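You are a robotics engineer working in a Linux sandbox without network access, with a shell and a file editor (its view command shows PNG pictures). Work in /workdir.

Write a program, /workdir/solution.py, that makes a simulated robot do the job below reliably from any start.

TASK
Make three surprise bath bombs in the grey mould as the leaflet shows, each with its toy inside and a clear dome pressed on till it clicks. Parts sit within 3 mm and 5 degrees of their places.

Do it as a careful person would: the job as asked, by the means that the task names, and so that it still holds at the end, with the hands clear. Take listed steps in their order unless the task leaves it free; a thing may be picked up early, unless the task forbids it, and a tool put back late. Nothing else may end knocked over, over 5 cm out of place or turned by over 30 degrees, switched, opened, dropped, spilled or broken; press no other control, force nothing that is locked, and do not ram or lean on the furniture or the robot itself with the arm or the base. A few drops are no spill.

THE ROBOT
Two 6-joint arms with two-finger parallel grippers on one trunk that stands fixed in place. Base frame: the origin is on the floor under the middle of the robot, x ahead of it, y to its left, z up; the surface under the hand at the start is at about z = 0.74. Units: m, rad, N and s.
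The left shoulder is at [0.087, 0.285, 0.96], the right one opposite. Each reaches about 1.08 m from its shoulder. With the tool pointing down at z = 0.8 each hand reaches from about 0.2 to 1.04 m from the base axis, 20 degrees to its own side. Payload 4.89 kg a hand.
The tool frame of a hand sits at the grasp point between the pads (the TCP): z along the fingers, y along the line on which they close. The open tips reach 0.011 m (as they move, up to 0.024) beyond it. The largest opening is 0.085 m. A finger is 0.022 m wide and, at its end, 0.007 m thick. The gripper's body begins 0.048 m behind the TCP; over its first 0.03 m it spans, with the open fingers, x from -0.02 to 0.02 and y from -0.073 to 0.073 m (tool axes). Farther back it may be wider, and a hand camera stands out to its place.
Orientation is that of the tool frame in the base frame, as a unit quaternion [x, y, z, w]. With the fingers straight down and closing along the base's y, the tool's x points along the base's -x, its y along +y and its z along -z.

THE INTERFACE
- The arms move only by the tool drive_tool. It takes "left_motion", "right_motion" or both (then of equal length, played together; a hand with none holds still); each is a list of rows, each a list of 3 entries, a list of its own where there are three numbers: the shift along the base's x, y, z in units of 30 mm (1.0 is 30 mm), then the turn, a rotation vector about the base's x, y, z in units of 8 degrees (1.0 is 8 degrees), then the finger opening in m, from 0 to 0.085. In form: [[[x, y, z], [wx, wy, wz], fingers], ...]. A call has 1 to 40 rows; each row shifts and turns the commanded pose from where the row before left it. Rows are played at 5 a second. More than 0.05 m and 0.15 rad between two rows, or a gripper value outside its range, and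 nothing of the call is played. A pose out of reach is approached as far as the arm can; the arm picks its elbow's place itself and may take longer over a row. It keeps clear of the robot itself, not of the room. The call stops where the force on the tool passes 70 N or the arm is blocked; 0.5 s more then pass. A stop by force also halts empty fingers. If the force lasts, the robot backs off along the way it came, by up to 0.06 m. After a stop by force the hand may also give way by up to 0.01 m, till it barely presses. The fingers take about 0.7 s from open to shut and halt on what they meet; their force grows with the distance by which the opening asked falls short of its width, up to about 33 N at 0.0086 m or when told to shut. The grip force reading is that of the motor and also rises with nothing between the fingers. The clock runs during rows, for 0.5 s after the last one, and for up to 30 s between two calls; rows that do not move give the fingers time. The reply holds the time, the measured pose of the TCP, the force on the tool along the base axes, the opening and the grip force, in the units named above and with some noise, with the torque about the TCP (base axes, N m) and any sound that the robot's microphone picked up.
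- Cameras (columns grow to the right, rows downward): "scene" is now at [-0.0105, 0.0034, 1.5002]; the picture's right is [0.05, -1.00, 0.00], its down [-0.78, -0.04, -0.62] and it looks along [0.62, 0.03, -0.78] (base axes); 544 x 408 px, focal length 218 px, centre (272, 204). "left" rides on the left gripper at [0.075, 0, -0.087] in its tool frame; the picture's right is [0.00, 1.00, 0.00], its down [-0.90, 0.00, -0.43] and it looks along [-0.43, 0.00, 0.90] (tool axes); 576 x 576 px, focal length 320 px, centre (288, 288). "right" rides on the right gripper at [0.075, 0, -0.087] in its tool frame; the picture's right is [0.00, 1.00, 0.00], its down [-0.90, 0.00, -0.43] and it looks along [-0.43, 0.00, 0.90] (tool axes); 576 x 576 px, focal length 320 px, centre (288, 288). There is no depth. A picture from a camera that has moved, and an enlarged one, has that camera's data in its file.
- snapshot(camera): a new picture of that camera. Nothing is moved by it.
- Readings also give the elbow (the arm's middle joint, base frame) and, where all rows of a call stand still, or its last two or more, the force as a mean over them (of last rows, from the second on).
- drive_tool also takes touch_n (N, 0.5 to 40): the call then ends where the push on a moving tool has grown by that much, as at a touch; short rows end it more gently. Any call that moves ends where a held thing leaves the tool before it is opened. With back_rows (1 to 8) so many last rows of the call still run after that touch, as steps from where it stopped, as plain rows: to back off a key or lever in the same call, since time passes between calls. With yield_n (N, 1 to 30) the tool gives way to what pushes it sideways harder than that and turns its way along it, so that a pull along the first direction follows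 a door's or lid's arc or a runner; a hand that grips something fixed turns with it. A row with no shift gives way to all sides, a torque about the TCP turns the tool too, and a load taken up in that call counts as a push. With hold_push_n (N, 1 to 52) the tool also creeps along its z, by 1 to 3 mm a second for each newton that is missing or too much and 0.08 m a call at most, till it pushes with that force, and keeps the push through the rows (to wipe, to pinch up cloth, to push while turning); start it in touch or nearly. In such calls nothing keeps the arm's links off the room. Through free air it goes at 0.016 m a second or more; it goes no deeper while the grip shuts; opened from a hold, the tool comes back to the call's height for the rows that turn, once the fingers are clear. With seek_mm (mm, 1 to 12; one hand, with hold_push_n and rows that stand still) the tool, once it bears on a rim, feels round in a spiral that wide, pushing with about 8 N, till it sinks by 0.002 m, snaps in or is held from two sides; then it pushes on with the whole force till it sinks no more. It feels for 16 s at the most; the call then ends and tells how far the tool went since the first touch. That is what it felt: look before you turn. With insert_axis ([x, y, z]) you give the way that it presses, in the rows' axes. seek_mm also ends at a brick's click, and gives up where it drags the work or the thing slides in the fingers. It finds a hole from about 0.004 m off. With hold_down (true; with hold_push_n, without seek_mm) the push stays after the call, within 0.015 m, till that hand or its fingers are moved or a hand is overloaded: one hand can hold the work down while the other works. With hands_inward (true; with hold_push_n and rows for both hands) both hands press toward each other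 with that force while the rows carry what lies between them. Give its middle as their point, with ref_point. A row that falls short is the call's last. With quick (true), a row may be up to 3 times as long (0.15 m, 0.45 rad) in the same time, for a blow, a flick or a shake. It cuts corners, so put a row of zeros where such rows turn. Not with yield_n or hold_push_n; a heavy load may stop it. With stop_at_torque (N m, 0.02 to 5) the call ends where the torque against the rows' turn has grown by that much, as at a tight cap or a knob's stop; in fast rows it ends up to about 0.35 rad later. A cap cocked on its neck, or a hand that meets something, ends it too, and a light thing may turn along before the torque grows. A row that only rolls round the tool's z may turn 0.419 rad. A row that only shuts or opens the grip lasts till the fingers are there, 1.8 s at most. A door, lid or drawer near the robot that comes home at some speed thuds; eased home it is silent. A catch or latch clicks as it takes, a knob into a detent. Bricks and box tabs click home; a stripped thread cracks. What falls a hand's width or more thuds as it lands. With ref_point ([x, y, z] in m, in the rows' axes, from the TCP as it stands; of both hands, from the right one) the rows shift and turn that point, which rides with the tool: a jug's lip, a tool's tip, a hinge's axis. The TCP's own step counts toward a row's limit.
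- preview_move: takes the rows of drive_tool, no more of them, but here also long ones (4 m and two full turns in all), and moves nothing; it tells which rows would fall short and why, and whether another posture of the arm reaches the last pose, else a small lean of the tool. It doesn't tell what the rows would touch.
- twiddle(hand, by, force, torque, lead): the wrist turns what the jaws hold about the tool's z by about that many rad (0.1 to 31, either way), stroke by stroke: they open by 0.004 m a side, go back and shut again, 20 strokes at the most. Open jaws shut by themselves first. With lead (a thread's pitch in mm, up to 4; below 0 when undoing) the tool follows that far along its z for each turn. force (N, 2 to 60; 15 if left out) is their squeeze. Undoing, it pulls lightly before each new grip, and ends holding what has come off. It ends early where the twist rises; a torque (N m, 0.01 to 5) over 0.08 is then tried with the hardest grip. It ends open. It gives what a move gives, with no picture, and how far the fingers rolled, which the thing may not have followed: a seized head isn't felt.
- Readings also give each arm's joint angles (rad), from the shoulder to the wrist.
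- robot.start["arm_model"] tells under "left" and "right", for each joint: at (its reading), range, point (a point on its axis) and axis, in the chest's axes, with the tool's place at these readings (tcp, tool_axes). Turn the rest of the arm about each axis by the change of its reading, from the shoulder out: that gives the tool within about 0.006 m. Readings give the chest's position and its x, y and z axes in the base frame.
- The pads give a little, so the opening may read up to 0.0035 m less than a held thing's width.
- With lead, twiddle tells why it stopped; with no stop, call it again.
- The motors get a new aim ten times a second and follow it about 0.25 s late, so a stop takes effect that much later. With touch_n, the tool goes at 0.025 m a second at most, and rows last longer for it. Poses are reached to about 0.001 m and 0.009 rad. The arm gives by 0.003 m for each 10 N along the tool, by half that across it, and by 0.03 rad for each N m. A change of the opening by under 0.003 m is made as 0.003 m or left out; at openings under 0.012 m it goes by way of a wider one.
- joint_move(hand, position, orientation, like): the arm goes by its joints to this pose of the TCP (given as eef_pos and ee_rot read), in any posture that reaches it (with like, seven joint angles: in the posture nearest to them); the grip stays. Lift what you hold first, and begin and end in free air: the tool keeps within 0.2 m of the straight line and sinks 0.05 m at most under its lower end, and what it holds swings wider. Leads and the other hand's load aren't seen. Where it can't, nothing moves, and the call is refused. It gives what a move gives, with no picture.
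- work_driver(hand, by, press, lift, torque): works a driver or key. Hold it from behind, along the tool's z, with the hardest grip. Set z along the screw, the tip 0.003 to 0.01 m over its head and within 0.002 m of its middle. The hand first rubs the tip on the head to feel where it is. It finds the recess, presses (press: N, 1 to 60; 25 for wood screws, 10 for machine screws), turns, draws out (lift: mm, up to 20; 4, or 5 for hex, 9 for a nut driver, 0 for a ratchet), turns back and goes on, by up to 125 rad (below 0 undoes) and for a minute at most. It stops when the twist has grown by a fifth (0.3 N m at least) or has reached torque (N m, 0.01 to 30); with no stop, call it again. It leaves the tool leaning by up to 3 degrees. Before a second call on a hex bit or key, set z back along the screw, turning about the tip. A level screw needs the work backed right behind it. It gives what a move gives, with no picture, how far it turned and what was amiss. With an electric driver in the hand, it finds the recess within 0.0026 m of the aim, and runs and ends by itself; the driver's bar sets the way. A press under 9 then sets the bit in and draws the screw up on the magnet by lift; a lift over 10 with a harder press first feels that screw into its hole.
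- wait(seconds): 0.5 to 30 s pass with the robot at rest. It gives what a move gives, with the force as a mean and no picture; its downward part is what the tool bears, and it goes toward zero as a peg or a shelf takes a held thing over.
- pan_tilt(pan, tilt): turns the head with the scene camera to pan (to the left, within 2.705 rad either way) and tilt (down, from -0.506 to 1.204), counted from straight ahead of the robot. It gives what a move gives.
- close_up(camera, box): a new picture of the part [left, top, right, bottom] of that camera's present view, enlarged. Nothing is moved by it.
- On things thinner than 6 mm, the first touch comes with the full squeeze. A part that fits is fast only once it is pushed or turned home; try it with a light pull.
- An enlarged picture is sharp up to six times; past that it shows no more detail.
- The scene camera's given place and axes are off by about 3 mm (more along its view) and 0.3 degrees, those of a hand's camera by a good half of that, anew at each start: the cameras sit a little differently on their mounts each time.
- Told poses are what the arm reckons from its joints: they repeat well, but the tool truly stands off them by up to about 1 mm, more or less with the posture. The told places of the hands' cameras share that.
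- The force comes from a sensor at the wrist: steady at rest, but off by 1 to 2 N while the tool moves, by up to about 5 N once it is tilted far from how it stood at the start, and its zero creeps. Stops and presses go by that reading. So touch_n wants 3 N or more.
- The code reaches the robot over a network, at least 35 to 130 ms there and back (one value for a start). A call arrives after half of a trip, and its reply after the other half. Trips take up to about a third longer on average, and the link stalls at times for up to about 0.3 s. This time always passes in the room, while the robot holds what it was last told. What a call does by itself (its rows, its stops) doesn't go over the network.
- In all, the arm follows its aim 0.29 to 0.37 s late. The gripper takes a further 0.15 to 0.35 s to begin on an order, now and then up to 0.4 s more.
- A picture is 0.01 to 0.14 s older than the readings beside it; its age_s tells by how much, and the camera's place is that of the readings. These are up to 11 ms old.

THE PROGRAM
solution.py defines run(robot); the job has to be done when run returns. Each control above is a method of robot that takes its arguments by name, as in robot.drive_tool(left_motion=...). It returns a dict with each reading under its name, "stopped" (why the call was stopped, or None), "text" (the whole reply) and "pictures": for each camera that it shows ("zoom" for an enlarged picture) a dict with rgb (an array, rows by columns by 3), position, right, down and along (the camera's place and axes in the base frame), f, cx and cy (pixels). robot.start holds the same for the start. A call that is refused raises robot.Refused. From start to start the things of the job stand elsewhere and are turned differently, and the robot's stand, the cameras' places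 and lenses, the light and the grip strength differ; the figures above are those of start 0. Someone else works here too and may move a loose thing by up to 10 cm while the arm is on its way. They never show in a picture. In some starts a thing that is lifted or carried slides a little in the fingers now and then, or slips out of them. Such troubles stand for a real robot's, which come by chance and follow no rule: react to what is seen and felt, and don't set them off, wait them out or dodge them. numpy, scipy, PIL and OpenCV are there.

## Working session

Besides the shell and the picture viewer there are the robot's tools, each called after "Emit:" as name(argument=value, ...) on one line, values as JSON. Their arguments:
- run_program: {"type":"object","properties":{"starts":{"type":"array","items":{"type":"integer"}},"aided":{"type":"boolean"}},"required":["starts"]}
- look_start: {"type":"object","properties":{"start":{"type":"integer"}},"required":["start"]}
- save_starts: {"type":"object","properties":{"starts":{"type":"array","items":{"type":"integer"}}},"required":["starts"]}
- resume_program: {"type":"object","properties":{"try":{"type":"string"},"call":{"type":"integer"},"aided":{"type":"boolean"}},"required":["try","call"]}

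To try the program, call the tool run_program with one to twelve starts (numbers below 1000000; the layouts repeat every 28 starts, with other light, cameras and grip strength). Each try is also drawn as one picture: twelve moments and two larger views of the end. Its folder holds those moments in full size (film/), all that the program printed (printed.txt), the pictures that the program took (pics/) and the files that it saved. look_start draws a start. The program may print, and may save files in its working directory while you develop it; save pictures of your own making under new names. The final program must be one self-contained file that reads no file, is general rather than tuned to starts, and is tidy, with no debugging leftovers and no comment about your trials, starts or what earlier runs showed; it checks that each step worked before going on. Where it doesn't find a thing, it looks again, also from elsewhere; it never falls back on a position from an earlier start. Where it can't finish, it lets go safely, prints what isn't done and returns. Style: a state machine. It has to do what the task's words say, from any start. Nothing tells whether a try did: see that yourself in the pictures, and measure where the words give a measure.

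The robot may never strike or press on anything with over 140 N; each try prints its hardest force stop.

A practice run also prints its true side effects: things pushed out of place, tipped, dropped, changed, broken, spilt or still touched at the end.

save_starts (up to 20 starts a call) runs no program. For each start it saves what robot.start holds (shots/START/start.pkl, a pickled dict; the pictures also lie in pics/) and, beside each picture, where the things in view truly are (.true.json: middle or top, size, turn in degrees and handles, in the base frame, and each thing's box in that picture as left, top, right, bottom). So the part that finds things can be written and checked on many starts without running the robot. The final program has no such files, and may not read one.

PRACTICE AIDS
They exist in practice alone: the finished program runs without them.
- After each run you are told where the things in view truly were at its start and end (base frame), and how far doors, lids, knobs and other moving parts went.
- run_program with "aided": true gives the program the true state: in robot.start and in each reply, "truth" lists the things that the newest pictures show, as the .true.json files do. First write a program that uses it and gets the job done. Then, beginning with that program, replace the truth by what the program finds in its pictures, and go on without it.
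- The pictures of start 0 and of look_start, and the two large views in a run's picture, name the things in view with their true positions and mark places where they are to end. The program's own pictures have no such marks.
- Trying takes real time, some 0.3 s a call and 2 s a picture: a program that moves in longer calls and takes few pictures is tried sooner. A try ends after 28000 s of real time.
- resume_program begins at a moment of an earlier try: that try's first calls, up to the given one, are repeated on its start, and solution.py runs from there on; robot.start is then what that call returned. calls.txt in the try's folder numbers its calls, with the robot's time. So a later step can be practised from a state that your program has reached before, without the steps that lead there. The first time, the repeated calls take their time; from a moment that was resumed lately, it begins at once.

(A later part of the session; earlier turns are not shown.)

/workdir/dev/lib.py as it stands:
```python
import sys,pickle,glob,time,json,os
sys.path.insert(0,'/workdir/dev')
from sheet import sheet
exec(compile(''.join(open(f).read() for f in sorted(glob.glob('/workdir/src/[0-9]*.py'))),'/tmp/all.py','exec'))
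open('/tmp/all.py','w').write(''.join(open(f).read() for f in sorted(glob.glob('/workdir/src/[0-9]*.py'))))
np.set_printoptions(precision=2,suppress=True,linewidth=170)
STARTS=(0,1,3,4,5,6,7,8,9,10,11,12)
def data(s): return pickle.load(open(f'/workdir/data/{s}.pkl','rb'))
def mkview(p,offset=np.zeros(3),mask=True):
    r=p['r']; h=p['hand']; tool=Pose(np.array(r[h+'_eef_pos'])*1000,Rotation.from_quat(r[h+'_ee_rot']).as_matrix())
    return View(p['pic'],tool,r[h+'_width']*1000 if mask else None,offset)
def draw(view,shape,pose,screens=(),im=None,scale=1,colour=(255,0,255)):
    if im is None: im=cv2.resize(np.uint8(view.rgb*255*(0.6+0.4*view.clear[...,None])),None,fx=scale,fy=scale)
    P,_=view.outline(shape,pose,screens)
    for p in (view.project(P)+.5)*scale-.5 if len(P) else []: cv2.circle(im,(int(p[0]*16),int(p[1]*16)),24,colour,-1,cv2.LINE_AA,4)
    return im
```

```bash
cd /workdir; cat src/2_vision.py
```

```text
# ---------------------------------------------------------------- pictures

# Hue, its tolerance, least and greatest saturation.
COLOURS = {
    "pink": (342, 12, 0.28, 0.68), "blue": (212, 20, 0.28, 0.85), "green": (122, 25, 0.22, 0.62),
    "yellow": (52, 8, 0.38, 0.78), "purple": (272, 25, 0.17, 0.45), "white": (0, 360, -1, 0.17),
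    "duck": (50, 14, 0.72, 2), "fish": (24, 11, 0.60, 2), "frog": (120, 28, 0.40, 2),
    "wood": (44, 22, 0.14, 0.52)}
LOOK_ALIKES = {"frog": ["green"], "green": ["frog"], "duck": ["yellow"], "yellow": ["duck"], "white": [None],
               None: ["pink", "blue", "green", "white", "yellow", "purple"]}
TONE = np.float32([[0.6, 0.6, 0.6], [1.4, -1.4, 0], [0.8, 0.8, -1.6]])

Fit = namedtuple("Fit", "pose support")


def sample(image, pixels):
    flat = np.float32(pixels).reshape(-1, pixels.shape[-2], 2)
    values = cv2.remap(image, flat, None, cv2.INTER_LINEAR, borderMode=cv2.BORDER_REPLICATE)
    return values.reshape(pixels.shape[:-1] + image.shape[2:])


def likeness(rgb, colour, leeway=0):
    """From 0 to 1: how well each pixel matches a named colour, which may be paler by the leeway."""
    hsv = cv2.cvtColor(rgb.reshape(1, -1, 3), cv2.COLOR_RGB2HSV).reshape(rgb.shape)
    hue, tolerance, least, greatest = COLOURS[colour]
    margins = [(tolerance - np.abs(wrap(hsv[..., 0] - hue))) / 5, (hsv[..., 1] + leeway - least) / 0.08,
               (greatest - hsv[..., 1]) / 0.08, (hsv[..., 2] - (0.3 if colour == "white" else 0.09)) / 0.05]
    return np.clip(0.5 + np.min(margins, 0), 0, 1)


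class View:
    """One picture of a hand camera, with that hand's fingers masked out."""

    def __init__(self, picture, tool, opening, offset=np.zeros(3), gains=1):
        u, _, vt = np.linalg.svd(np.array([picture[k] for k in ("right", "down", "along")], float))
        self.axes, self.tool = u @ vt, tool
        self.eye = np.array(picture["position"]) * 1000 + tool.R @ offset
        self.f, self.middle = picture["f"], np.array([picture["cx"], picture["cy"]]) - 0.5
        self.raw = cv2.GaussianBlur(np.float32(picture["rgb"]) / 255, (0, 0), 0.6)
        self.rgb = np.minimum(self.raw * gains, np.min(gains))
        self.size = np.array(self.rgb.shape[1::-1])
        self.clear = np.zeros(self.rgb.shape[:2], np.float32)
        self.clear[3:-3, 3:-3] = 1
        for corners in Gripper(opening).in_view if opening is not None else ():
            hull = cv2.convexHull(np.int32(self.project(tool(corners))))
            cv2.fillConvexPoly(self.clear, hull, 0)
            cv2.polylines(self.clear, [hull], True, 0, int(2 + self.f / 60))

    def project(self, points):
        q = (points - self.eye) @ self.axes.T
        return q[..., :2] / np.maximum(q[..., 2:], 1) * self.f + self.middle

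    def shows(self, points):
        return sample(self.clear, self.project(points)) > 0.99

    def colours(self, points):
        return sample(self.rgb, self.project(points))

    @cached_property
    def tone(self):
        return cv2.GaussianBlur(np.sqrt(self.raw) @ TONE.T, (0, 0), 0.8)

    def dazzled(self, points, normals):
        """Where both sides of an edge are too bright for the camera to tell apart."""
        sides = [sample(self.raw, self.project(points + side * normals)) for side in (-1, 1)]
        return np.min(sides, (0, 2)) > 0.965

    @cached_property
    def least_edge(self):
        """The least change across an edge that stands out from the grain."""
        return max(0.012, 2.2 * float(np.median(norm(self.tone[3::4, ::4] - self.tone[:-3:4, ::4]))))

    def outline(self, shape, pose, screens=()):
        """The shape's visible edge points and their normals, in the base frame."""
        points, tangents = shape.outline(pose.local(self.eye))
        points = pose(points)
        seen = self.shows(points)
        for thing in screens:
            seen &= ~shaded(thing.shape, thing.pose.local(points), thing.pose.local(self.eye))
        return points[seen], unit(np.cross(tangents @ pose.R.T, points - self.eye))[seen]

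    def edges(self, points, normals, reach):
        """For each point, the way along its normal to the best edge, and how sure that edge is."""
        pixels = self.project(points)
        per_mm = self.project(points + normals) - pixels
        pixel = 1 / np.median(norm(per_mm))
        reach = max(reach, 2 * pixel)
        step = max(pixel / 2, reach / 30)
        gap, count = int(np.ceil(max(1.2 * pixel, 0.2) / step)), int(reach / step) + 1
        t = np.arange(-count - gap, count + gap + 1) * step
        line = pixels[:, None] + t[:, None] * per_mm[:, None]
        aside = (per_mm[:, ::-1] * (1, -1) * max(pixel, 0.2))[:, None]
        tones = sum(sample(self.tone, line + k * aside) for k in (-2, -1, 0, 1, 2)) / 5
        change, t = norm(tones[:, 2 * gap:] - tones[:, :-2 * gap]), t[gap + 1:-gap - 1]
        before, at, after = change[:, :-2], change[:, 1:-1], change[:, 2:]
        worth = ((at >= before) & (at > after)) * at / (at + 5 * self.least_edge) * np.exp(-(t / reach) ** 2)
        best = np.arange(len(points)), worth.argmax(1)
        before, at, after = before[best], at[best], after[best]
        offset = t[best[1]] + step * np.clip((before - after) / (2 * (before + after - 2 * at) - 1e-9), -1, 1)
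        return offset, np.clip(at / self.least_edge - 0.7, 0, 1) * (worth[best] > 0)

    def slide(self, points, normals, reach):
        """The shift across the line of sight that lays these edge points best on the picture's."""
        middle = points.mean(0)
        step = max(0.5, reach / 20, 0.8 * norm(middle - self.eye) / self.f)
        ticks = np.arange(-reach, reach + step / 2, step)
        shifts = np.array(list(product(ticks, ticks))) @ np.array(across(middle - self.eye))
        moves = (self.project(middle + shifts) - self.project(middle))[:, None]
        inner, outer = (sample(self.tone, self.project(points + s * step * normals) + moves) for s in (-1, 1))
        change = norm(inner - outer)
        return shifts[(change / (change + 4 * self.least_edge)).mean(1).argmax()]


def triangulate(views, points, guess):
    """The point nearest to the lines from each view's eye through its point."""
    A, b = np.eye(3) * 1e-3, guess * 1e-3
    for view, point in zip(views, points):
        way = unit(point - view.eye)
        flat = np.eye(3) - np.outer(way, way)
        A, b = A + flat, b + flat @ point
    return np.linalg.solve(A, b)


def slide_onto(shape, pose, views, reach, screens=()):
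    """Shifts a pose till the shape's outline lies on the edges in each view."""
    centre, used, points = pose(shape.centre), [], []
    for view in views:
        edge, normals = view.outline(shape, pose, screens)
        if len(edge) > 15:
            used.append(view)
            points.append(centre + view.slide(edge[::2], normals[::2], reach))
    return pose.moved(triangulate(used, points, centre) - centre)


def refine(shape, pose, views, slack, reaches=(2.5, 1.5, 1.0, 0.6, 0.6), screens=(), frame=np.eye(3),
           anchor=None):
    """Fits a shape to the edges in the views.

    slack holds how far it may lie from the anchor pose along and about the frame's axes. The
    fit's support is the share of the outline that lies on an edge; glare counts for part of one.
    """
    anchor, count = anchor or pose, 6 + 3 * len(views)
    spread = np.r_[slack, np.full(count - 6, 0.4 if len(views) > 1 else 1e-3)]
    drift, support = np.zeros((len(views), 3)), 0.0
    for reach in reaches:
        centre, found = pose(shape.centre), []
        for i, view in enumerate(views):
            points, normals = view.outline(shape, pose.moved(drift[i]), screens)
            if len(points) < 15:
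                continue
            row = np.zeros((len(points), count))
            row[:, :3], row[:, 6 + 3 * i:9 + 3 * i] = normals @ frame, normals
            row[:, 3:6] = np.radians(np.cross(points - centre, normals)) @ frame
            found.append((row, *view.edges(points, normals, reach), view.dazzled(points, normals)))
        if not found:
            return Fit(pose, 0.0)
        rows, offsets, sureness, dazzled = joined(found)
        sureness *= ~dazzled
        off_anchor = np.r_[(centre - anchor(shape.centre)) @ frame, turn_vector(pose.R @ anchor.R.T) @ frame,
                           drift.ravel()]
        pixel = np.mean([norm(centre - view.eye) / view.f for view in views])
        change = np.zeros(count)
        for scale in np.maximum(reach * np.array([0.6, 0.35, 0.25]), 0.4 * pixel):
            weight = sureness / (1 + ((offsets - rows @ change) / scale) ** 2) * 600 * len(views) / len(rows)
            change = np.linalg.solve(rows.T * weight @ rows + np.diag(spread ** -2.0),
                                     rows.T * weight @ offsets - off_anchor / spread ** 2)
        pose = pose.turned(turn(frame @ change[3:6], norm(change[3:6])), centre).moved(frame @ change[:3])
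        drift += change[6:].reshape(-1, 3)
        on_edge = np.abs(offsets - rows @ change) < max(reach / 2, 0.8 * pixel)
        support = float(np.mean(sureness * on_edge + 0.55 * dazzled))
    return Fit(pose, support)


def slide_level(shape, pose, view, reach, screens=()):
    """Shifts a pose at its own height till the shape's outline lies on the edges in a view."""
    centre = pose(shape.centre)
    sight = slide_onto(shape, pose, [view], reach, screens)(shape.centre) - view.eye
    return pose.moved(view.eye + sight * (centre[2] - view.eye[2]) / sight[2] - centre)


def find_again(thing, view, screens):
    """Fits a thing that should not have moved to a new view."""
    starts = (thing.pose, slide_level(thing.shape, thing.pose, view, 3, screens))
    fits = [refine(thing.shape, start, [view], (2, 2, 0.1, 0.1, 0.1, 0.1), screens=screens) for start in starts]
    return fits[fits[1].support > fits[0].support + 0.03]


def colour_share(thing, pose, views, screens=()):
    """How much of what lies just inside the thing's outline has its colour."""
    shares, centre = [], pose(thing.shape.centre)
    for view in views:
        points, _ = view.outline(thing.shape, pose, screens)
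        points = centre + 0.75 * (points - centre)
        if len(points):
            shares += list(likeness(view.colours(points), thing.colour, 0.06)[view.shows(points)])
    return float(np.mean(shares)) if shares else 0.0


def measure_round(thing, near, views, screens=()):
    """The pose of a shell or dome near a point; one that fits badly upright is tried tipped over."""
    shape, upright = thing.shape, Pose(near - thing.shape.centre)
    best = Fit(upright, 0.0)
    tips = [(tip, bearing) for tip, step in ((0, 360), (25, 60), (180, 360), (90, 30), (140, 60))
            for bearing in range(0, 360, step)]
    for tip, bearing in tips:
        start = slide_onto(shape, upright.turned(turn(turn(Z, bearing) @ X, tip), near), views, 14, screens)
        for reaches in ((1.5, 1.5, 1, 0.6, 0.6), (4, 3, 2, 1.5, 1, 0.6, 0.6)):
            fit = refine(shape, start, views, (4, 4, 4, 15, 15, 15), reaches, screens)
            if fit.support > best.support + 0.01:
                best = fit
        if best.support > 0.8:
            break
    if thing.colour and colour_share(thing, best.pose, views, screens) < 0.3:
        return Fit(upright, 0.0)
    return best


def toy_patches(thing, view, near, leeway):
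    """The toy's colour patch in a view at each roll: its middle, the axes and the patches."""
    middle = near
    for size in (1.7, 1.2, 1.2):
        way = unit(middle - view.eye)
        frame = np.transpose([*across(way), way])
        points = middle + size * PATCH @ frame.T
        weights = likeness(view.colours(points), thing.colour, leeway) * view.shows(points)
        labels, count = ndimage.label(ndimage.binary_dilation(weights.reshape(41, 41) > 0.5))
        if not count:
            return None
        weights *= labels.ravel() == 1 + np.argmax(ndimage.sum(weights, labels.ravel(), np.arange(count) + 1))
        middle = weights @ points / weights.sum()
    frames = np.array([frame @ turn(Z, roll) for roll in range(0, 360, 10)])
    patches = likeness(view.colours(middle + PATCH @ frames.transpose(0, 2, 1)), thing.colour, leeway)
    return middle, frames, np.array([soften(patch) for patch in patches])


def toy_guesses(thing, near, views, leeway):
    """The likeliest poses of a toy, by comparing its colour patch in the views with its portraits."""
    for _ in range(2):
        seen = [toy_patches(thing, view, near, leeway) for view in views]
        if any(s is None for s in seen):
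            return
        near = triangulate(views, [s[0] for s in seen], near)
    frames, middles, portraits = thing.shape.portraits
    turns = (seen[0][1][None] @ frames.transpose(0, 2, 1)[:, None]).reshape(-1, 3, 3)
    mismatch, chosen, tried = 0, [], []
    for _, axes, patches in seen:
        table = (portraits ** 2).sum(1)[:, None] + (patches ** 2).sum(1) - 2 * portraits @ patches.T
        way = (axes[0][:, 2] @ turns @ frames[:, :, 2].T).argmax(1)
        roll = (np.einsum("nij,nj->ni", turns, frames[way, :, 0]) @ axes[:, :, 0].T).argmax(1)
        mismatch = mismatch + table[way, roll]
        chosen.append(way)
    for i in np.argsort(mismatch)[:300]:
        if all(np.trace(turns[i].T @ R) < 2.7 for R in tried) and len(tried) < 5:
            tried.append(turns[i])
            origins = [s[0] - turns[i] @ middles[way[i]] for s, way in zip(seen, chosen)]
            yield Pose(triangulate(views, origins, np.mean(origins, 0)), turns[i])


def measure_toy(thing, near, views, screens=()):
    """The pose of a toy that may lie any way up, from its colour patch and then its edges."""
    shape, best = thing.shape, Fit(Pose(near - thing.shape.centre), 0.0)
    upright = (slide_onto(shape, Pose(near - shape.centre, turn(Z, yaw)), views, 8, screens)
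               for yaw in range(0, 360, 20))
    for guesses in (*(toy_guesses(thing, near, views, leeway) for leeway in (0, 0.13, 0.26)), upright):
        for guess in guesses:
            fit = refine(shape, guess, views, (3, 3, 3, 15, 15, 15), (2, 1.5, 1, 1, 0.6, 0.6), screens)
            if fit.support > best.support and colour_share(thing, fit.pose, views, screens) > 0.3:
                best = fit
        if best.support > 0.85:
            break
    return best


def white_balance(view):
    """The gains that take out a camera's colour cast, judged by how it shows its own black fingers."""
    fingers = view.raw[cv2.erode(1 - view.clear, np.ones((25, 25))) > 0]
    tint = fingers[np.abs(fingers.max(1) - 0.22) < 0.18].mean(0) / (1.05, 1, 0.95)
    return np.float32((tint[1] / tint) ** 0.65)


def camera_error(view, opening):
    """Where the camera truly sits, from how it sees its own pads: (offset, support)."""
    hand, fits = Gripper(opening), []
    for depth in (-5, 0, 5):
        start = slide_onto(hand, view.tool.moved(depth * unit(view.tool.p - view.eye)), [view], 6)
        fits.append(refine(hand, start, [view], (4, 4, 4, 0.01, 0.01, 0.01), (2, 1.5, 1, 0.7, 0.7), anchor=view.tool))
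    pose, support = max(fits, key=lambda fit: fit.support)
    return -view.tool.local(pose.p), support


class Chart:
    """Pictures resampled as a map of one level plane, a cell to the millimetre."""

    LOW, HIGH = np.array([330, -660]), np.array([880, 660])
    CELLS = np.stack(np.meshgrid(*map(np.arange, LOW, HIGH), indexing="ij"), -1).astype(np.float32)

    def __init__(self, views, z):
        points = np.insert(self.CELLS, 2, z, -1)
        self.rgb, nearest = np.zeros(points.shape, np.float32), np.full(points.shape[:2], np.inf)
        for view in views:
            pixels, distance = view.project(points), norm(points - view.eye)
            better = (sample(view.clear, pixels) > 0.99) & (distance < np.minimum(nearest, 1.8 * (view.eye[2] - z)))
            self.rgb[better], nearest[better] = sample(view.rgb, pixels)[better], distance[better]
        self.seen = np.float32(np.isfinite(nearest))

    @staticmethod
    def shifted(layer, by):
        """The layer as read at an offset from each cell."""
        return cv2.warpAffine(layer, np.float32([[1, 0, -by[1]], [0, 1, -by[0]]]), layer.shape[::-1])

    def mean_in_ring(self, layer, inner, outer):
        r = np.hypot(*np.ogrid[-outer:outer + 1, -outer:outer + 1])
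        kernel = np.float32((r >= inner) & (r <= outer))
        return cv2.filter2D(layer * self.seen, -1, kernel / kernel.sum(), borderType=cv2.BORDER_CONSTANT)

    def blobs(self, colour, inner, outer):
        """How well each cell is the middle of a spot of that colour and size."""
        layer = likeness(self.rgb, colour)
        around = self.mean_in_ring(layer + 0.6 * (1 - self.seen), outer, outer + 6)
        return self.mean_in_ring(layer, 0, inner) - 1.5 * around

    def rims(self, radius):
        """How well each cell is the middle of a thin, pale ring."""
        pale = np.log(self.rgb[..., 2] + 0.03) - 0.6 * np.log(self.rgb[..., 0] + 0.03)
        inside, total = cv2.erode(self.seen, np.ones((13, 13))), 0
        for bearing in range(0, 180, 15):
            out, along, _ = turn(Z, bearing).T
            line = sum(self.shifted(pale, k * along) for k in (-3, -1, 1, 3)) / 4
            ridge = line - np.maximum(self.shifted(line, 3.5 * out), self.shifted(line, -3.5 * out))
            ridge = np.clip((ridge - 0.01) / 0.05, 0, 1) * inside
            ridge = np.max([self.shifted(ridge, k * out) * (1 - 0.1 * abs(k)) for k in range(-3, 4)], 0)
            total = total + self.shifted(ridge, radius * out) + self.shifted(ridge, -radius * out)
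        return total / 24

    def peaks(self, score, least, spacing, count):
        """The best places of a score, as (score, (x, y))."""
        found, score = [], score.copy()
        while len(found) < count and score.max() > least:
            cell = np.unravel_index(score.argmax(), score.shape)
            found.append((float(score[cell]), self.LOW + np.array(cell, float)))
            cv2.circle(score, (int(cell[1]), int(cell[0])), spacing, -1, -1)
        return found

    def match(self, terms, yaws, allowed):
        """The best level pose for a pattern of (colour, points, weight), and its score."""
        layers = {colour: cv2.blur(likeness(self.rgb, colour) * self.seen, (7, 7))[::3, ::3].copy()
                  for colour, _, _ in terms}
        best = Fit(None, -np.inf)
        for yaw in yaws:
            score = sum(self.shifted(layers[colour], turn(Z, yaw) @ point / 3) * (weight / len(points))
                        for colour, points, weight in terms for point in points)
            score[~allowed[::3, ::3]] = -np.inf
            cell = np.unravel_index(score.argmax(), score.shape)
            if score[cell] > best.support:
                best = Fit(Pose((*(self.LOW + 3 * np.array(cell)), TABLE), turn(Z, yaw)), float(score[cell]))
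        return best


def find_board(chart, views, side):
    terms = [("wood", rectangle(*(BOARD.HALF - 6), 0, 6)[0], 1), ("wood", rectangle(*(BOARD.HALF + 6), 0, 6)[0], -1)]
    pose, score = chart.match(terms, range(-12, 13, 3), side * chart.CELLS[..., 1] > 60)
    return refine(BOARD, pose, views, (5, 5, 0.01, 0.01, 0.01, 4), (6, 4, 3)).pose if score > 0.4 else None


def find_mould(chart, allowed):
    terms = [("white", rectangle(*(MOULD.HALF - 6), 0, 4)[0], 0.4),
             ("white", rectangle(*(MOULD.HALF + 7), 0, 4)[0], -0.4)]
    terms += [(colour, [dot], 0.2) for (colour, _, _), dot in zip(RECIPE, MOULD.DOTS)]
    pose, score = chart.match(terms, range(0, 360, 4), allowed)
    return pose if score > 0.42 else None


def find_leaflet_foot(chart, beyond):
    """The x at which the pale leaflet begins behind the boards."""
    pale = np.median(chart.rgb[:, np.abs(chart.CELLS[0, :, 1]) < 170, 1], 1)
    rise = ndimage.uniform_filter1d(pale, 5)[6:] - ndimage.uniform_filter1d(pale, 5)[:-6]
    x = chart.CELLS[3:-3, 0, 0]
    return float(x[np.argmax(np.where((x > beyond + 5) & (x < beyond + 45), rise, -1))])


# What the leaflet shows for each cup: lower shell (as the dot), toy, upper shell.
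RECIPE = [("pink", "duck", "white"), ("blue", "fish", "yellow"), ("green", "frog", "purple")]
TOYS = {"duck": DUCK, "fish": FISH, "frog": FROG}
TOY_HEADING = -30
```

```bash
cd /workdir; ls runs | tail -12; cut -c1-220 runs/041_start84/log.txt | head -90; cat dev/plan.py
```

```text
037_start119
037_start144
037_start202
037_start67
037_start68
037_start84
037_start87
037_start88
038_start84
039_start202
040_start84
041_start84
 605 #293 LOCATE purple upper shell w 44.1
 605 #293 SEARCH purple upper shell w 44.1
 625 #300    fit f001 Round [685.5 -98.6 765.4] t36.1 y11.8 s1.00 err [-0.4  0.9  0.1] true t36 y126.0
 625 #300 APPROACH purple upper shell w 84.7
 632 #304    fit f002 Round [685.5 -98.8 765.4] t36.1 y11.8 s0.99 err [-0.4  0.7  0.1] true t36 y126.0
 632 #304 GRASP purple upper shell w 84.7
 632 #304    tool [ 689.2 -100.5  782.2] lean 6 roll -3 open 60 width 48 room 2.2 turning
 645 #309 PUT_DOWN purple upper shell w 46.5
 651 #312    drive [ 674.9 -207.3  778.4] F [1.1, -0.4, -1.0] w 46.5  
 654 #313    drive [ 674.3 -207.5  773.6] F [1.3, 0.1, 1.4] w 46.5  
 658 #315 LOCATE purple upper shell w 59.5
 667 #320    fit f003 Round [ 677.1 -211.1  747.4] t0.2 y0.1 s0.99 err [-0.9 -0.   0.4] true t0 y120.0
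 667 #320 APPROACH purple upper shell w 85.1
 672 #324    fit f004 Round [ 676.8 -211.   747.5] t0.0 y0.1 s1.00 err [-1.2  0.   0.5] true t0 y120.0
 672 #324 GRASP purple upper shell w 85.1
 672 #324    tool [ 676.8 -211.   771.2] lean 0 roll 7 open 62 width 48 room 0.0 
 685 #329 AIM purple upper shell w 47.9
 688 #331    fit f005 Mould [650.3  -4.8 740. ] t0.0 y-86.1 s0.93 err [-0.7  1.2 -0.3] true t0 y-86.0
 688 #332    fit f006 Round [688.2 -98.7 813.2] t0.4 y3.3 s1.00 err [-0.9  0.4  0.2] true t1 y123.0
 688 #332    fit f007 Round [688.1 -98.7 813.3] t0.2 y3.5 s1.00 err [-0.9  0.3  0.3] true t1 y123.0
 688 #332    fit f008 Toy [659.3 -81.5 759.5] t0.0 y-116.6 s0.32 err [ 1.3  0.5 -0. ] true t0 y-126.0
 688 #332 PRINT purple upper shell: the frog is not in its place
 688 #332 RECOVER purple upper shell w 47.9
 688 #332 PUT_DOWN purple upper shell w 47.9
 696 #335    drive [ 637.3 -209.5  776.4] F [0.7, 0.1, -0.6] w 47.9  
 699 #336    drive [ 637.1 -209.5  769.9] F [0.9, -0.3, 0.1] w 47.9 stopped in row 12 (left hand): the force on the tool changed by as much as was asked; the commanded pose now l 
 710 #339 LOCATE frog w 85.1
 719 #343    fit f009 Toy [657.3 -82.  759.4] t0.6 y-126.5 s0.97 err [-0.8 -0.  -0.1] true t0 y-126.0
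 719 #343    off [-4.6  2.2 -0.1] -10.4 0.6 cam [ 1.1 -0.  -2.4] [('lower', 761, 0), ('tiny ', 770, 0)]
 719 #343 ADJUST frog w 85.1
 735 #347    drive [657.1 -82.  800.5] F [-0.5, 0.2, 0.0] w 32.5  
 742 #351    drive [662.3 -83.7 801.4] F [-0.2, 0.3, 3.2] w 13.6  
 746 #353 CHECK frog w 25.5
 751 #356    fit f010 Mould [650.3  -5.6 740. ] t0.0 y-86.2 s0.98 err [-0.7  0.4 -0.3] true t0 y-86.0
 751 #357    fit f011 Toy [661.5 -83.9 759.5] t0.2 y-116.3 s0.99 err [-0.5  0.1  0. ] true t0 y-116.0
 751 #357    off [-0.1  1.1  0. ] -0.1 0.2 cam [ 1.1 -0.  -2.4] [('lower', 761, 0), ('tiny ', 770, 0)]
 757 #358 LOCATE purple upper shell w 59.8
 770 #363    fit f012 Round [ 637.8 -210.   747.5] t0.3 y-0.3 s1.00 err [-0.2  0.   0.5] true t0 y120.0
 770 #363 APPROACH purple upper shell w 85.1
 773 #367    fit f013 Round [ 637.5 -210.   747.5] t0.0 y-0.3 s1.00 err [-0.5 -0.   0.5] true t0 y120.0
 773 #367 GRASP purple upper shell w 85.1
 773 #367    tool [ 637.5 -210.   771.2] lean 0 roll -7 open 62 width 48 room 0.0 
 786 #372 AIM purple upper shell w 46.5
 790 #374    fit f014 Mould [650.5  -4.6 740. ] t0.0 y-86.0 s0.92 err [-0.5  1.4 -0.3] true t0 y-86.0
 790 #375    fit f015 Round [688.5 -98.2 810.9] t1.0 y18.6 s1.00 err [-0.3  0.8 -0.1] true t1 y139.0
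 790 #375    fit f016 Toy [661.4 -83.1 759.5] t0.0 y-116.2 s0.94 err [-0.6  0.9 -0. ] true t0 y-116.0
 790 #375    fit f017 Round [661.8 -84.9 747.4] t0.0 y-115.5 s0.98 err [-0.2  0.1  0.2] true t0 y21.0
 790 #375 SET_IN purple upper shell w 46.5
 790 #375    goal [662.1 -84.2 796.8] aside [-0.1 -0.8] lean 0.9 held [ 0.4 -0.1 25.4] planned [ 0.   0.  23.7]
 795 #377    drive [661.6 -84.8 804.3] F [0.6, -0.5, -0.8] w 46.5  
 799 #378    drive [662.7 -85.2 796.7] F [-0.4, 0.3, 3.1] w 46.5  
 803 #380 CHECK purple upper shell w 59.8
 808 #383    fit f018 Mould [650.3  -5.3 740. ] t0.0 y-86.4 s0.96 err [-0.7  0.7 -0.3] true t0 y-86.0
 808 #384    fit f019 Round [662.6 -85.6 771.3] t0.4 y-115.4 s1.00 err [-0.5  0.4  0.3] true t0 y140.0
 808 #384    off [ 1.2 -0.8 -0.2] 0.0 0.4 cam [-1.2 -0.8  4.5] [('lower', 761, 0), ('tiny ', 770, 0), ('upper', 783, 0)]
 808 #385 PRINT VERDICT BAD [('T', None), ('U', (np.float64(2.708766830467037), 783, 0, -120.0, 'll')), ('D', None)] | BAD [('T', None), ('D', None)] | frog 1.5mm +0+0 | BAD [('D', None)]
# offline: load a state, set a part's pose from the log and list the grips
from lib import *
import lib
class U(pickle.Unpickler):
    def persistent_load(s, n): return None if n == "robot" else getattr(lib,n)
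def load(path):
    job=U(open('/workdir/'+path,'rb')).load()[0]
    for h in (job.left,job.right): h.base[2]=960; h.gains=getattr(h,'gains',1)
    job.missed=[]
    return job
def show(job,step):
    job.step=step; t0=time.time(); part=step.part
    G=list(islice(plan_grips(job.scene,step.hand,part,job.seat(),[]),3))
    for c,g in G[:3]:
        t=part.pose@g.hold.pose.inverse()
        print('  cost %.1f'%c,t.p.round(),'axis',t.axis,'roll %.0f spare %.0f'%(step.hand.wrist(t)[1],step.hand.spare_reach(t)),'w',g.hold.width,g.opening,'room %.1f'%room_cost(job.scene,step.hand,t,g.hold,g.opening,part),'down tilt %.0f'%g.put_down.tilt if g.put_down else '')
    print('  %.1f s'%(time.time()-t0)); return G
def down(job,g):
    s=job.step; t0=time.time()
    if not g.put_down: return
    s.hand.pose=s.part.pose@g.hold.pose.inverse()
    for c,t in islice(plan_put_down(job.scene,s.hand,s.part,g.hold,g.opening,g.put_down),3): print('     down %.1f'%c,t.p.round(),t.axis,'roll %.0f'%s.hand.wrist(t)[1],'room %.1f'%room_cost(job.scene,s.hand,t,g.hold,g.opening,s.part))
    print('     %.1f s'%(time.time()-t0), 'back',job.scene.back)
if __name__=='__main__':
    job=load('runs/024_start6/state_225.pkl'); G=show(job,job.steps[5]); down(job,G[0][1])
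    job=load('runs/028_start37/state_290.pkl'); G=show(job,job.steps[7]); down(job,G[0][1])
    job=load('runs/028_start40/state_345.pkl'); G=show(job,job.steps[8]); down(job,G[0][1])
    for k,z,t in ((8,771.5,180),(9,775,90),(9,798.5,180)):
        s=job.steps[k]; s.part.pose=Pose((660,s.hand.side*250-100,z),turn(X,t)); G=show(job,s); down(job,G[0][1])
```

```bash
cd /workdir; ls runs/041_start84 | head -50; grep -n "" runs/041_start84/calls.txt | sed -n 305,320p | cut -c1-260
```

```text
calls.txt
f001_search.jpg
f002_approach.jpg
f003_locate.jpg
f004_approach.jpg
f005_aim.jpg
f006_aim.jpg
f007_aim.jpg
f008_aim.jpg
f009_locate.jpg
f010_check.jpg
f011_check.jpg
f012_locate.jpg
f013_approach.jpg
f014_aim.jpg
f015_aim.jpg
f016_aim.jpg
f017_aim.jpg
f018_check.jpg
f019_check.jpg
film
film.png
log.txt
pics
printed.txt
solution.py
state_293.pkl
state_315.pkl
state_338.pkl
state_357.pkl
305:305 635.9 s drive_tool
306:306 637.1 s drive_tool
307:307 640.6 s drive_tool
308:308 642.8 s drive_tool
309:309 644.8 s drive_tool
310:310 645.6 s preview_move
311:311 649.0 s drive_tool
312:312 651.4 s drive_tool
313:313 654.4 s drive_tool
314:314 656.4 s drive_tool
315:315 658.2 s drive_tool
316:316 660.5 s drive_tool
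317:317 662.7 s drive_tool
318:318 662.9 s close_up
319:319 666.9 s drive_tool
320:320 667.1 s close_up
```

```bash
cd /workdir; grep -n -B2 -A40 "#27[0-9] " runs/037_start84/log.txt | cut -c1-200 | sed -n 1,70p; cat runs/041_start84/printed.txt
```

```text
172- 555 #267 AIM yellow upper shell w 47.6
173- 560 #269    fit f069 Mould [650.4  -5.1 740. ] t0.0 y-86.4 s0.98 err [-0.6  0.9 -0.3] true t0 y-86.0
174: 560 #270    fit f070 Round [682.5 -19.1 812.6] t0.5 y-26.4 s1.00 err [-0.6 -0.  -0.4] true t0 y-2.0
175: 560 #270    fit f071 Round [682.4 -19.  812.8] t0.1 y-26.4 s1.00 err [-0.6 -0.  -0.2] true t0 y-2.0
176: 560 #270    fit f072 Toy [655.9  -5.5 759.5] t0.0 y-116.4 s0.86 err [-1.1  0.5 -0. ] true t0 y-116.0
177: 560 #270    fit f073 Round [655.7  -5.3 747.5] t0.0 y-115.8 s0.99 err [-0.3  0.7  0.2] true t0 y-115.0
178: 560 #270 SET_IN yellow upper shell w 47.6
179: 560 #270    goal [656.7  -4.8 795.4] aside [-0.6 -0.5] lean 0.1 held [ 0.3 -0.1 23.9] planned [ 0.   0.  23.7]
180: 565 #272    drive [655.6  -5.6 803.1] F [0.8, -0.1, -0.6] w 47.6  
181: 569 #273    drive [655.6  -4.7 795.3] F [-0.1, 0.5, 4.3] w 47.6  
182: 573 #275 CHECK yellow upper shell w 59.8
183: 577 #278    fit f074 Mould [650.1  -5.6 740. ] t0.0 y-86.5 s0.99 err [-0.9  0.4 -0.3] true t0 y-86.0
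184: 577 #279    fit f075 Round [655.6  -5.1 771.4] t0.7 y-116.2 s1.00 err [-0.5 -0.   0.4] true t0 y-2.0
185: 577 #279    off [-0.7  0.2 -0.1] 0.0 0.7 cam [-1.2 -0.8  4.3] [('lower', 761, 0), ('tiny ', 770, 0), ('upper', 783, 0)]
186: 577 #279 LOCATE purple upper shell w 85.1
187- 586 #283    fit f076 Round [688.  372.7 747.8] t0.2 y-0.2 s1.00 err [-1.  -0.3  0.8] true t0 y169.0
188- 586 #283 APPROACH purple upper shell w 85.1
189- 590 #287    fit f077 Round [688.  372.9 747.5] t0.0 y-0.2 s1.00 err [-1.  -0.1  0.5] true t0 y169.0
190- 590 #287 GRASP purple upper shell w 85.1
191- 590 #287    tool [688.  372.9 771.2] lean 0 roll 7 open 62 width 48 room 0.0 
192- 602 #292 AIM purple upper shell w 47.6
193- 605 #293    drive [689.2 298.8 837.1] F [0.7, 0.1, -0.6] w 44.1 stopped in row 9 (left hand): the held thing left the tool; the commanded pose is now the measured one 
194- 605 #293 PRINT purple upper shell: it slipped out
195- 605 #293 RECOVER purple upper shell w 44.1
196- 605 #293 LOCATE purple upper shell w 44.1
197- 605 #293 SEARCH purple upper shell w 44.1
198- 620 #300    fit f078 Round [536.6 478.2 764.1] t179.7 y-179.7 s0.82 err [-0.4  0.2  0.1] true t180 y-155.0
199- 620 #300 APPROACH purple upper shell w 85.1
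200- 629 #304    fit f079 Round [536.7 478.3 764.1] t179.7 y179.6 s0.83 err [-0.2  0.3  0.1] true t180 y-155.0
201- 629 #304 GRASP purple upper shell w 85.1
202- 629 #304    tool [546.9 481.2 765.7] lean 60 roll -3 open 60 width 48 room 0.0 turning
203- 642 #309 PUT_DOWN purple upper shell w 47.3
204- 642 #317 PRINT purple upper shell: no place to set it down
205- 642 #317 RECOVER purple upper shell w 47.3
206- 642 #317 PUT_DOWN purple upper shell w 47.3
207- 642 #325 PRINT purple upper shell: no place to set it down
208- 642 #325 RECOVER purple upper shell w 47.3
209- 642 #325 PUT_DOWN purple upper shell w 47.3
210- 642 #333 PRINT purple upper shell: no place to set it down
211- 642 #333 RECOVER purple upper shell w 47.3
212- 642 #333 PUT_DOWN purple upper shell w 47.3
213- 642 #341 PRINT purple upper shell: no place to set it down
214- 642 #341 RECOVER purple upper shell w 47.3
215- 642 #341 PUT_DOWN purple upper shell w 47.3
216- 642 #349 PRINT purple upper shell: no place to set it down
217- 642 #349 RECOVER purple upper shell w 47.3
218- 642 #349 PUT_DOWN purple upper shell w 47.3
219- 642 #357 PRINT purple upper shell: no place to set it down
220- 642 #357 RECOVER purple upper shell w 47.3
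221- 642 #357 PUT_DOWN purple upper shell w 47.3
222- 642 #365 PRINT purple upper shell: no place to set it down
223- 642 #365 RECOVER purple upper shell w 47.3
224- 642 #365 PUT_DOWN purple upper shell w 47.3
225- 642 #373 PRINT purple upper shell: no place to set it down
226- 642 #373 RECOVER purple upper shell w 47.3
688 purple upper shell: the frog is not in its place
808 VERDICT BAD [('T', None), ('U', (np.float64(2.708766830467037), 783, 0, -120.0, 'll')), ('D', None)] | BAD [('T', None), ('D', None)] | frog 1.5mm +0+0 | BAD [('D', None)]
```

```bash
cd /workdir; cut -c1-200 runs/040_start84/log.txt | head -60; sed -n 296,345p runs/040_start84/calls.txt | tr '\n' ';'
```

```text
 605 #293 LOCATE purple upper shell w 44.1
 605 #293 SEARCH purple upper shell w 44.1
 619 #300    fit f001 Round [536.5 478.4 764.3] t179.8 y146.7 s0.82 err [-0.4  0.4  0.3] true t180 y-155.0
 619 #300 APPROACH purple upper shell w 85.1
 629 #304    fit f002 Round [536.7 478.6 764.2] t179.7 y146.9 s0.83 err [-0.3  0.6  0.2] true t180 y-155.0
 629 #304 GRASP purple upper shell w 85.1
 629 #304    tool [546.9 481.4 765.9] lean 60 roll -3 open 60 width 48 room 0.0 turning
 642 #309 PUT_DOWN purple upper shell w 46.9
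 652 #312    drive [525.  347.6 778.3] F [0.8, -1.6, -3.2] w 46.9  
 655 #313    drive [525.1 347.7 772.4] F [1.5, -1.5, -3.0] w 46.9 stopped in row 12 (left hand): the force on the tool changed by as much as was asked; the commanded pose now l 
 659 #315 LOCATE purple upper shell w 59.8
 662 #317    drive [488.7 311.5 791.7] F [1.4, -1.2, -3.4] w 85.1 stopped in row 1 (left hand): the arm was blocked (arm near the robot's body); the commanded pose is now the m 
 662 #317 PRINT purple upper shell: the hand was held up
 662 #317 RECOVER purple upper shell w 85.1
 663 #318    drive [488.6 311.4 791.7] F [1.6, -1.5, -3.2] w 85.1 stopped in row 1 (left hand): the arm was blocked (arm near the robot's body); the commanded pose is now the m 
 663 #318 PRINT purple upper shell: the hand was held up
 663 #318 RECOVER purple upper shell w 85.1
 664 #319    drive [488.7 311.5 791.8] F [1.3, -1.2, -3.3] w 85.1 stopped in row 1 (left hand): the arm was blocked (arm near the robot's body); the commanded pose is now the m 
 664 #319 PRINT purple upper shell: the hand was held up
 664 #319 RECOVER purple upper shell w 85.1
 664 #320    drive [488.7 311.4 791.8] F [1.3, -1.1, -3.1] w 85.1 stopped in row 1 (left hand): the arm was blocked (arm near the robot's body); the commanded pose is now the m 
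 664 #320 PRINT purple upper shell: the hand was held up
 664 #320 RECOVER purple upper shell w 85.1
 665 #321    drive [488.6 311.4 791.8] F [1.2, -1.4, -2.9] w 85.1 stopped in row 1 (left hand): the arm was blocked (arm near the robot's body); the commanded pose is now the m 
 665 #321 PRINT purple upper shell: the hand was held up
 665 #321 RECOVER purple upper shell w 85.1
 666 #322    drive [488.7 311.4 791.8] F [1.2, -1.1, -3.0] w 85.1 stopped in row 1 (left hand): the arm was blocked (arm near the robot's body); the commanded pose is now the m 
 666 #322 PRINT purple upper shell: the hand was held up
 666 #322 RECOVER purple upper shell w 85.1
 667 #323    drive [488.7 311.4 791.8] F [1.3, -1.2, -3.1] w 85.1 stopped in row 1 (left hand): the arm was blocked (arm near the robot's body); the commanded pose is now the m 
 667 #323 PRINT purple upper shell: the hand was held up
 667 #323 RECOVER purple upper shell w 85.1
 668 #324    drive [488.6 311.4 791.9] F [0.9, -1.4, -3.4] w 85.1 stopped in row 1 (left hand): the arm was blocked (arm near the robot's body); the commanded pose is now the m 
 668 #324 PRINT purple upper shell: the hand was held up
 668 #324 RECOVER purple upper shell w 85.1
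 668 #325    drive [488.6 311.4 791.9] F [1.3, -1.3, -3.3] w 85.1 stopped in row 1 (left hand): the arm was blocked (arm near the robot's body); the commanded pose is now the m 
 668 #325 PRINT purple upper shell: the hand was held up
 668 #325 RECOVER purple upper shell w 85.1
 669 #326    drive [488.6 311.4 791.9] F [1.1, -1.6, -3.3] w 85.1 stopped in row 1 (left hand): the arm was blocked (arm near the robot's body); the commanded pose is now the m 
 669 #326 PRINT purple upper shell: the hand was held up
 669 #326 RECOVER purple upper shell w 85.1
 670 #327    drive [488.6 311.4 791.9] F [1.5, -1.5, -3.1] w 85.1 stopped in row 1 (left hand): the arm was blocked (arm near the robot's body); the commanded pose is now the m 
 670 #327 PRINT purple upper shell: the hand was held up
 670 #327 RECOVER purple upper shell w 85.1
 671 #328    drive [488.6 311.3 792. ] F [1.4, -1.4, -3.1] w 85.1 stopped in row 1 (left hand): the arm was blocked (arm near the robot's body); the commanded pose is now the m 
 671 #328 PRINT purple upper shell: the hand was held up
 671 #328 RECOVER purple upper shell w 85.1
 672 #329    drive [488.5 311.3 792. ] F [1.4, -1.5, -3.3] w 85.1 stopped in row 1 (left hand): the arm was blocked (arm near the robot's body); the commanded pose is now the m 
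 672 #329 PRINT purple upper shell: the hand was held up
 672 #329 FINISH purple upper shell w 85.1
 677 #330 PRINT Not done: purple upper shell, dome for the pink cup, dome for the blue cup, dome for the green cup
 677 #331 PRINT VERDICT duck 0.9mm +0+0 | BAD [('U', (np.float64(2.708766830467037), 783, 0, -120.0, 'll')), ('D', None)] | fish 0.4mm +0+0 | BAD [('D', None)] | frog 1.5mm -1+0 | BAD [('U', None), ('
296 609.8 s snapshot;297 615.0 s drive_tool;298 615.1 s close_up;299 619.1 s drive_tool;300 619.3 s close_up;301 624.1 s preview_move;302 629.2 s drive_tool;303 629.3 s snapshot;304 629.5 s close_up;305 632.6 s drive_tool;306 633.8 s drive_tool;307 637.2 s drive_tool;308 639.4 s drive_tool;309 641.5 s drive_tool;310 642.7 s preview_move;311 649.7 s drive_tool;312 652.1 s drive_tool;313 655.4 s drive_tool;314 657.4 s drive_tool;315 659.2 s drive_tool;316 661.4 s drive_tool;317 662.1 s drive_tool;318 662.9 s drive_tool;319 663.7 s drive_tool;320 664.5 s drive_tool;321 665.3 s drive_tool;322 666.1 s drive_tool;323 666.9 s drive_tool;324 667.7 s drive_tool;325 668.5 s drive_tool;326 669.3 s drive_tool;327 670.1 s drive_tool;328 670.9 s drive_tool;329 671.7 s drive_tool;330 677.2 s drive_tool;331 677.3 s snapshot;
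```

View /workdir/runs/040_start84/film.png

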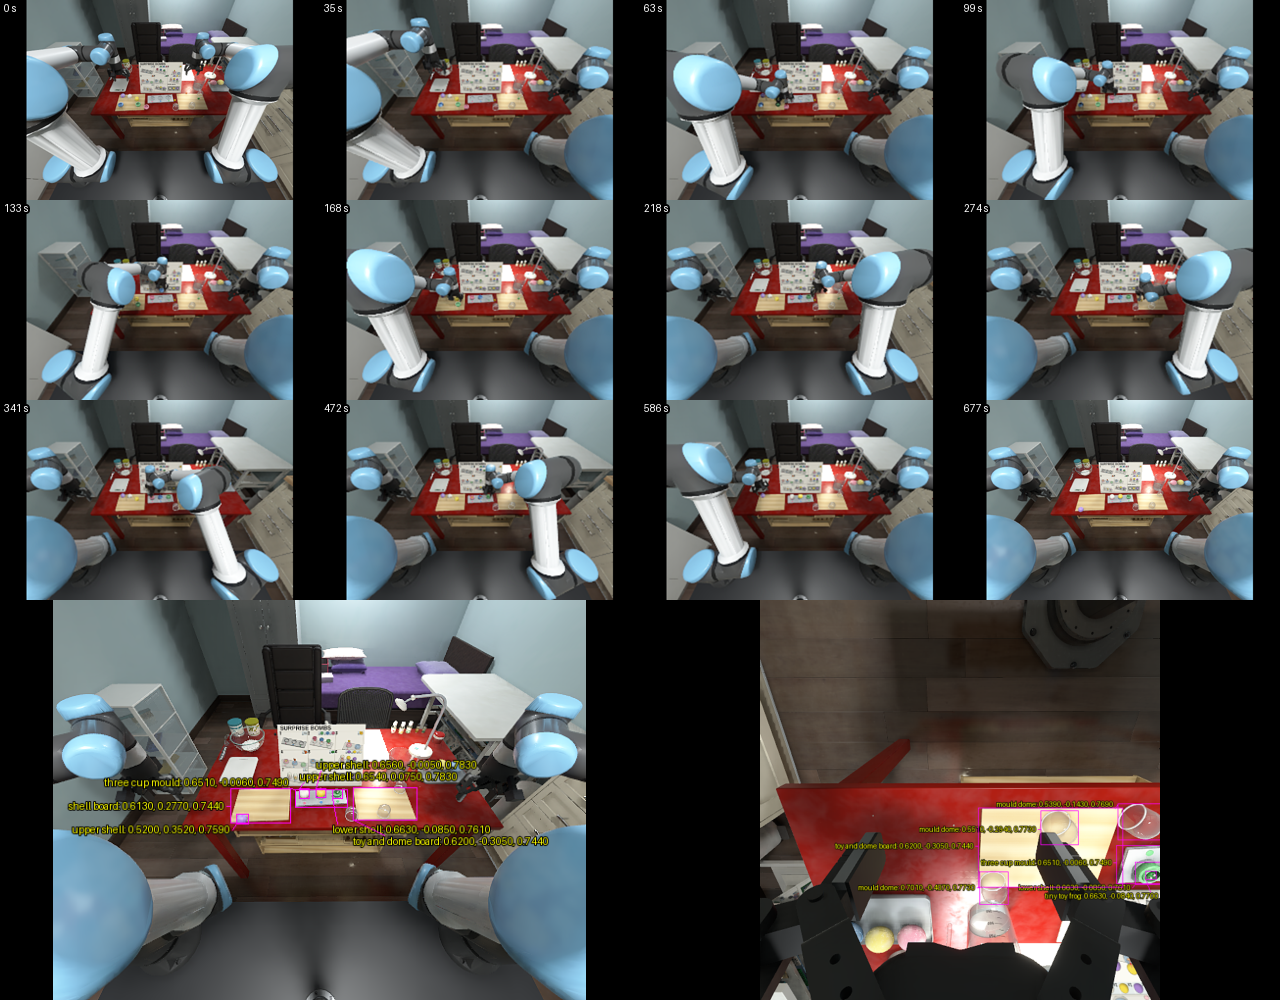

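```bash
cd /workdir; sed -n 288,318p runs/041_start84/calls.txt | tr '\n' ';'; echo; ls runs/041_start84/pics | head -20; ls runs/041_start84/film; tail -30 runs/041_start84/solution.py; md5sum runs/041_start84/log.txt; head -c 1500 runs/041_start84/log.txt
```

```text
288 593.3 s drive_tool;289 594.5 s drive_tool;290 597.9 s drive_tool;291 600.2 s drive_tool;292 602.2 s drive_tool;293 609.9 s drive_tool;294 612.3 s drive_tool;295 615.1 s drive_tool;296 615.2 s snapshot;297 620.4 s drive_tool;298 620.5 s close_up;299 624.6 s drive_tool;300 624.9 s close_up;301 627.6 s preview_move;302 631.6 s drive_tool;303 631.8 s snapshot;304 631.9 s close_up;305 635.9 s drive_tool;306 637.1 s drive_tool;307 640.6 s drive_tool;308 642.8 s drive_tool;309 644.8 s drive_tool;310 645.6 s preview_move;311 649.0 s drive_tool;312 651.4 s drive_tool;313 654.4 s drive_tool;314 656.4 s drive_tool;315 658.2 s drive_tool;316 660.5 s drive_tool;317 662.7 s drive_tool;318 662.9 s close_up;
342_left.json
342_left.png
344_zoom.json
344_zoom.png
346_zoom.json
346_zoom.png
349_left.json
349_left.png
350_zoom.json
350_zoom.png
365_zoom.json
365_zoom.png
367_zoom.json
367_zoom.png
371_left.json
371_left.png
372_zoom.json
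372_zoom.png
379_left.json
379_left.png
00_602s.png
01_636s.png
02_636s.png
03_672s.png
04_710s.png
05_710s.png
06_749s.png
07_749s.png
08_790s.png
09_809s.png
10_809s.png
11_809s.png
def _dump(job):
    for h in (job.left, job.right): h.lens.rgb = h.lens.raw = h.lens.clear = None
    with open("state_%d.pkl" % _ST["calls"], "wb") as f: _P(f).dump((job, _ST["calls"], _ST["t"]))
def _load(path, spy):
    class U(pickle.Unpickler):
        def persistent_load(s, n): return spy if n == "robot" else globals()[n]
    job, _ST["calls"], _ST["t"] = U(open(path, "rb")).load()
    for h in (job.left, job.right): h.gains = getattr(h, 'gains', 1)
    job.missed = []
    return job
def run(robot):
    t0 = time.time(); spy = _Spy(robot)
    if _RESUME:
        job = _load(_RESUME, spy); job.survey = job.next_step
    else: job = Job(spy)
    (_EXP or Job.run)(job); _verdict(spy)

_RESUME = '/workdir/runs/037_start84/state_293.pkl'
_next = Job.next_step
def _one(self):
    if _ST.setdefault("seated", len(self.scene.seated)) < len(self.scene.seated): return None
    return _next(self)
Job.next_step = _one
_load0 = _load
def _load(path, spy):
    import glob
    here = np.array(spy.start["right_eef_pos"] + spy.start["left_eef_pos"]) * 1000
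    def dist(p):
        j = _load0(p, spy); return norm(np.r_[j.right.pose.p, j.left.pose.p] - here) + abs(_ST["t"] - spy.start["time_s"])
    return _load0(min(path.split("+"), key=dist), spy)
bc4ca1a13e4f8d3f93193de97c7f31d3  runs/041_start84/log.txt
 605 #293 LOCATE purple upper shell w 44.1
 605 #293 SEARCH purple upper shell w 44.1
 625 #300    fit f001 Round [685.5 -98.6 765.4] t36.1 y11.8 s1.00 err [-0.4  0.9  0.1] true t36 y126.0
 625 #300 APPROACH purple upper shell w 84.7
 632 #304    fit f002 Round [685.5 -98.8 765.4] t36.1 y11.8 s0.99 err [-0.4  0.7  0.1] true t36 y126.0
 632 #304 GRASP purple upper shell w 84.7
 632 #304    tool [ 689.2 -100.5  782.2] lean 6 roll -3 open 60 width 48 room 2.2 turning
 645 #309 PUT_DOWN purple upper shell w 46.5
 651 #312    drive [ 674.9 -207.3  778.4] F [1.1, -0.4, -1.0] w 46.5  
 654 #313    drive [ 674.3 -207.5  773.6] F [1.3, 0.1, 1.4] w 46.5  
 658 #315 LOCATE purple upper shell w 59.5
 667 #320    fit f003 Round [ 677.1 -211.1  747.4] t0.2 y0.1 s0.99 err [-0.9 -0.   0.4] true t0 y120.0
 667 #320 APPROACH purple upper shell w 85.1
 672 #324    fit f004 Round [ 676.8 -211.   747.5] t0.0 y0.1 s1.00 err [-1.2  0.   0.5] true t0 y120.0
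 672 #324 GRASP purple upper shell w 85.1
 672 #324    tool [ 676.8 -211.   771.2] lean 0 roll 7 open 62 width 48 room 0.0 
 685 #329 AIM purple upper shell w 47.9
 688 #331    fit f005 Mould [650.3  -4.8 740. ] t0.0 y-86.1 s0.93 err [-0.7  1.2 -0.3] true t0 y-86.0
 688 #332    fit f006 Round [688.2 -98.7 813.2] t0.4 y3.3 s1.00 err [-0.9  0.4  0.2] true t1 y123.0
 688 #332    fit f007 Round [688.1 -98.7 813.3] t0.2 y3.5 s1.00 err [-0.9  0.3  0.3] true t1 y123.0
 688 #332    fit f008 Toy [659.3 -81.5 759.5] t0.0 y-116.6 s0.32 err [ 1.3  0.5 -0. ] 
```

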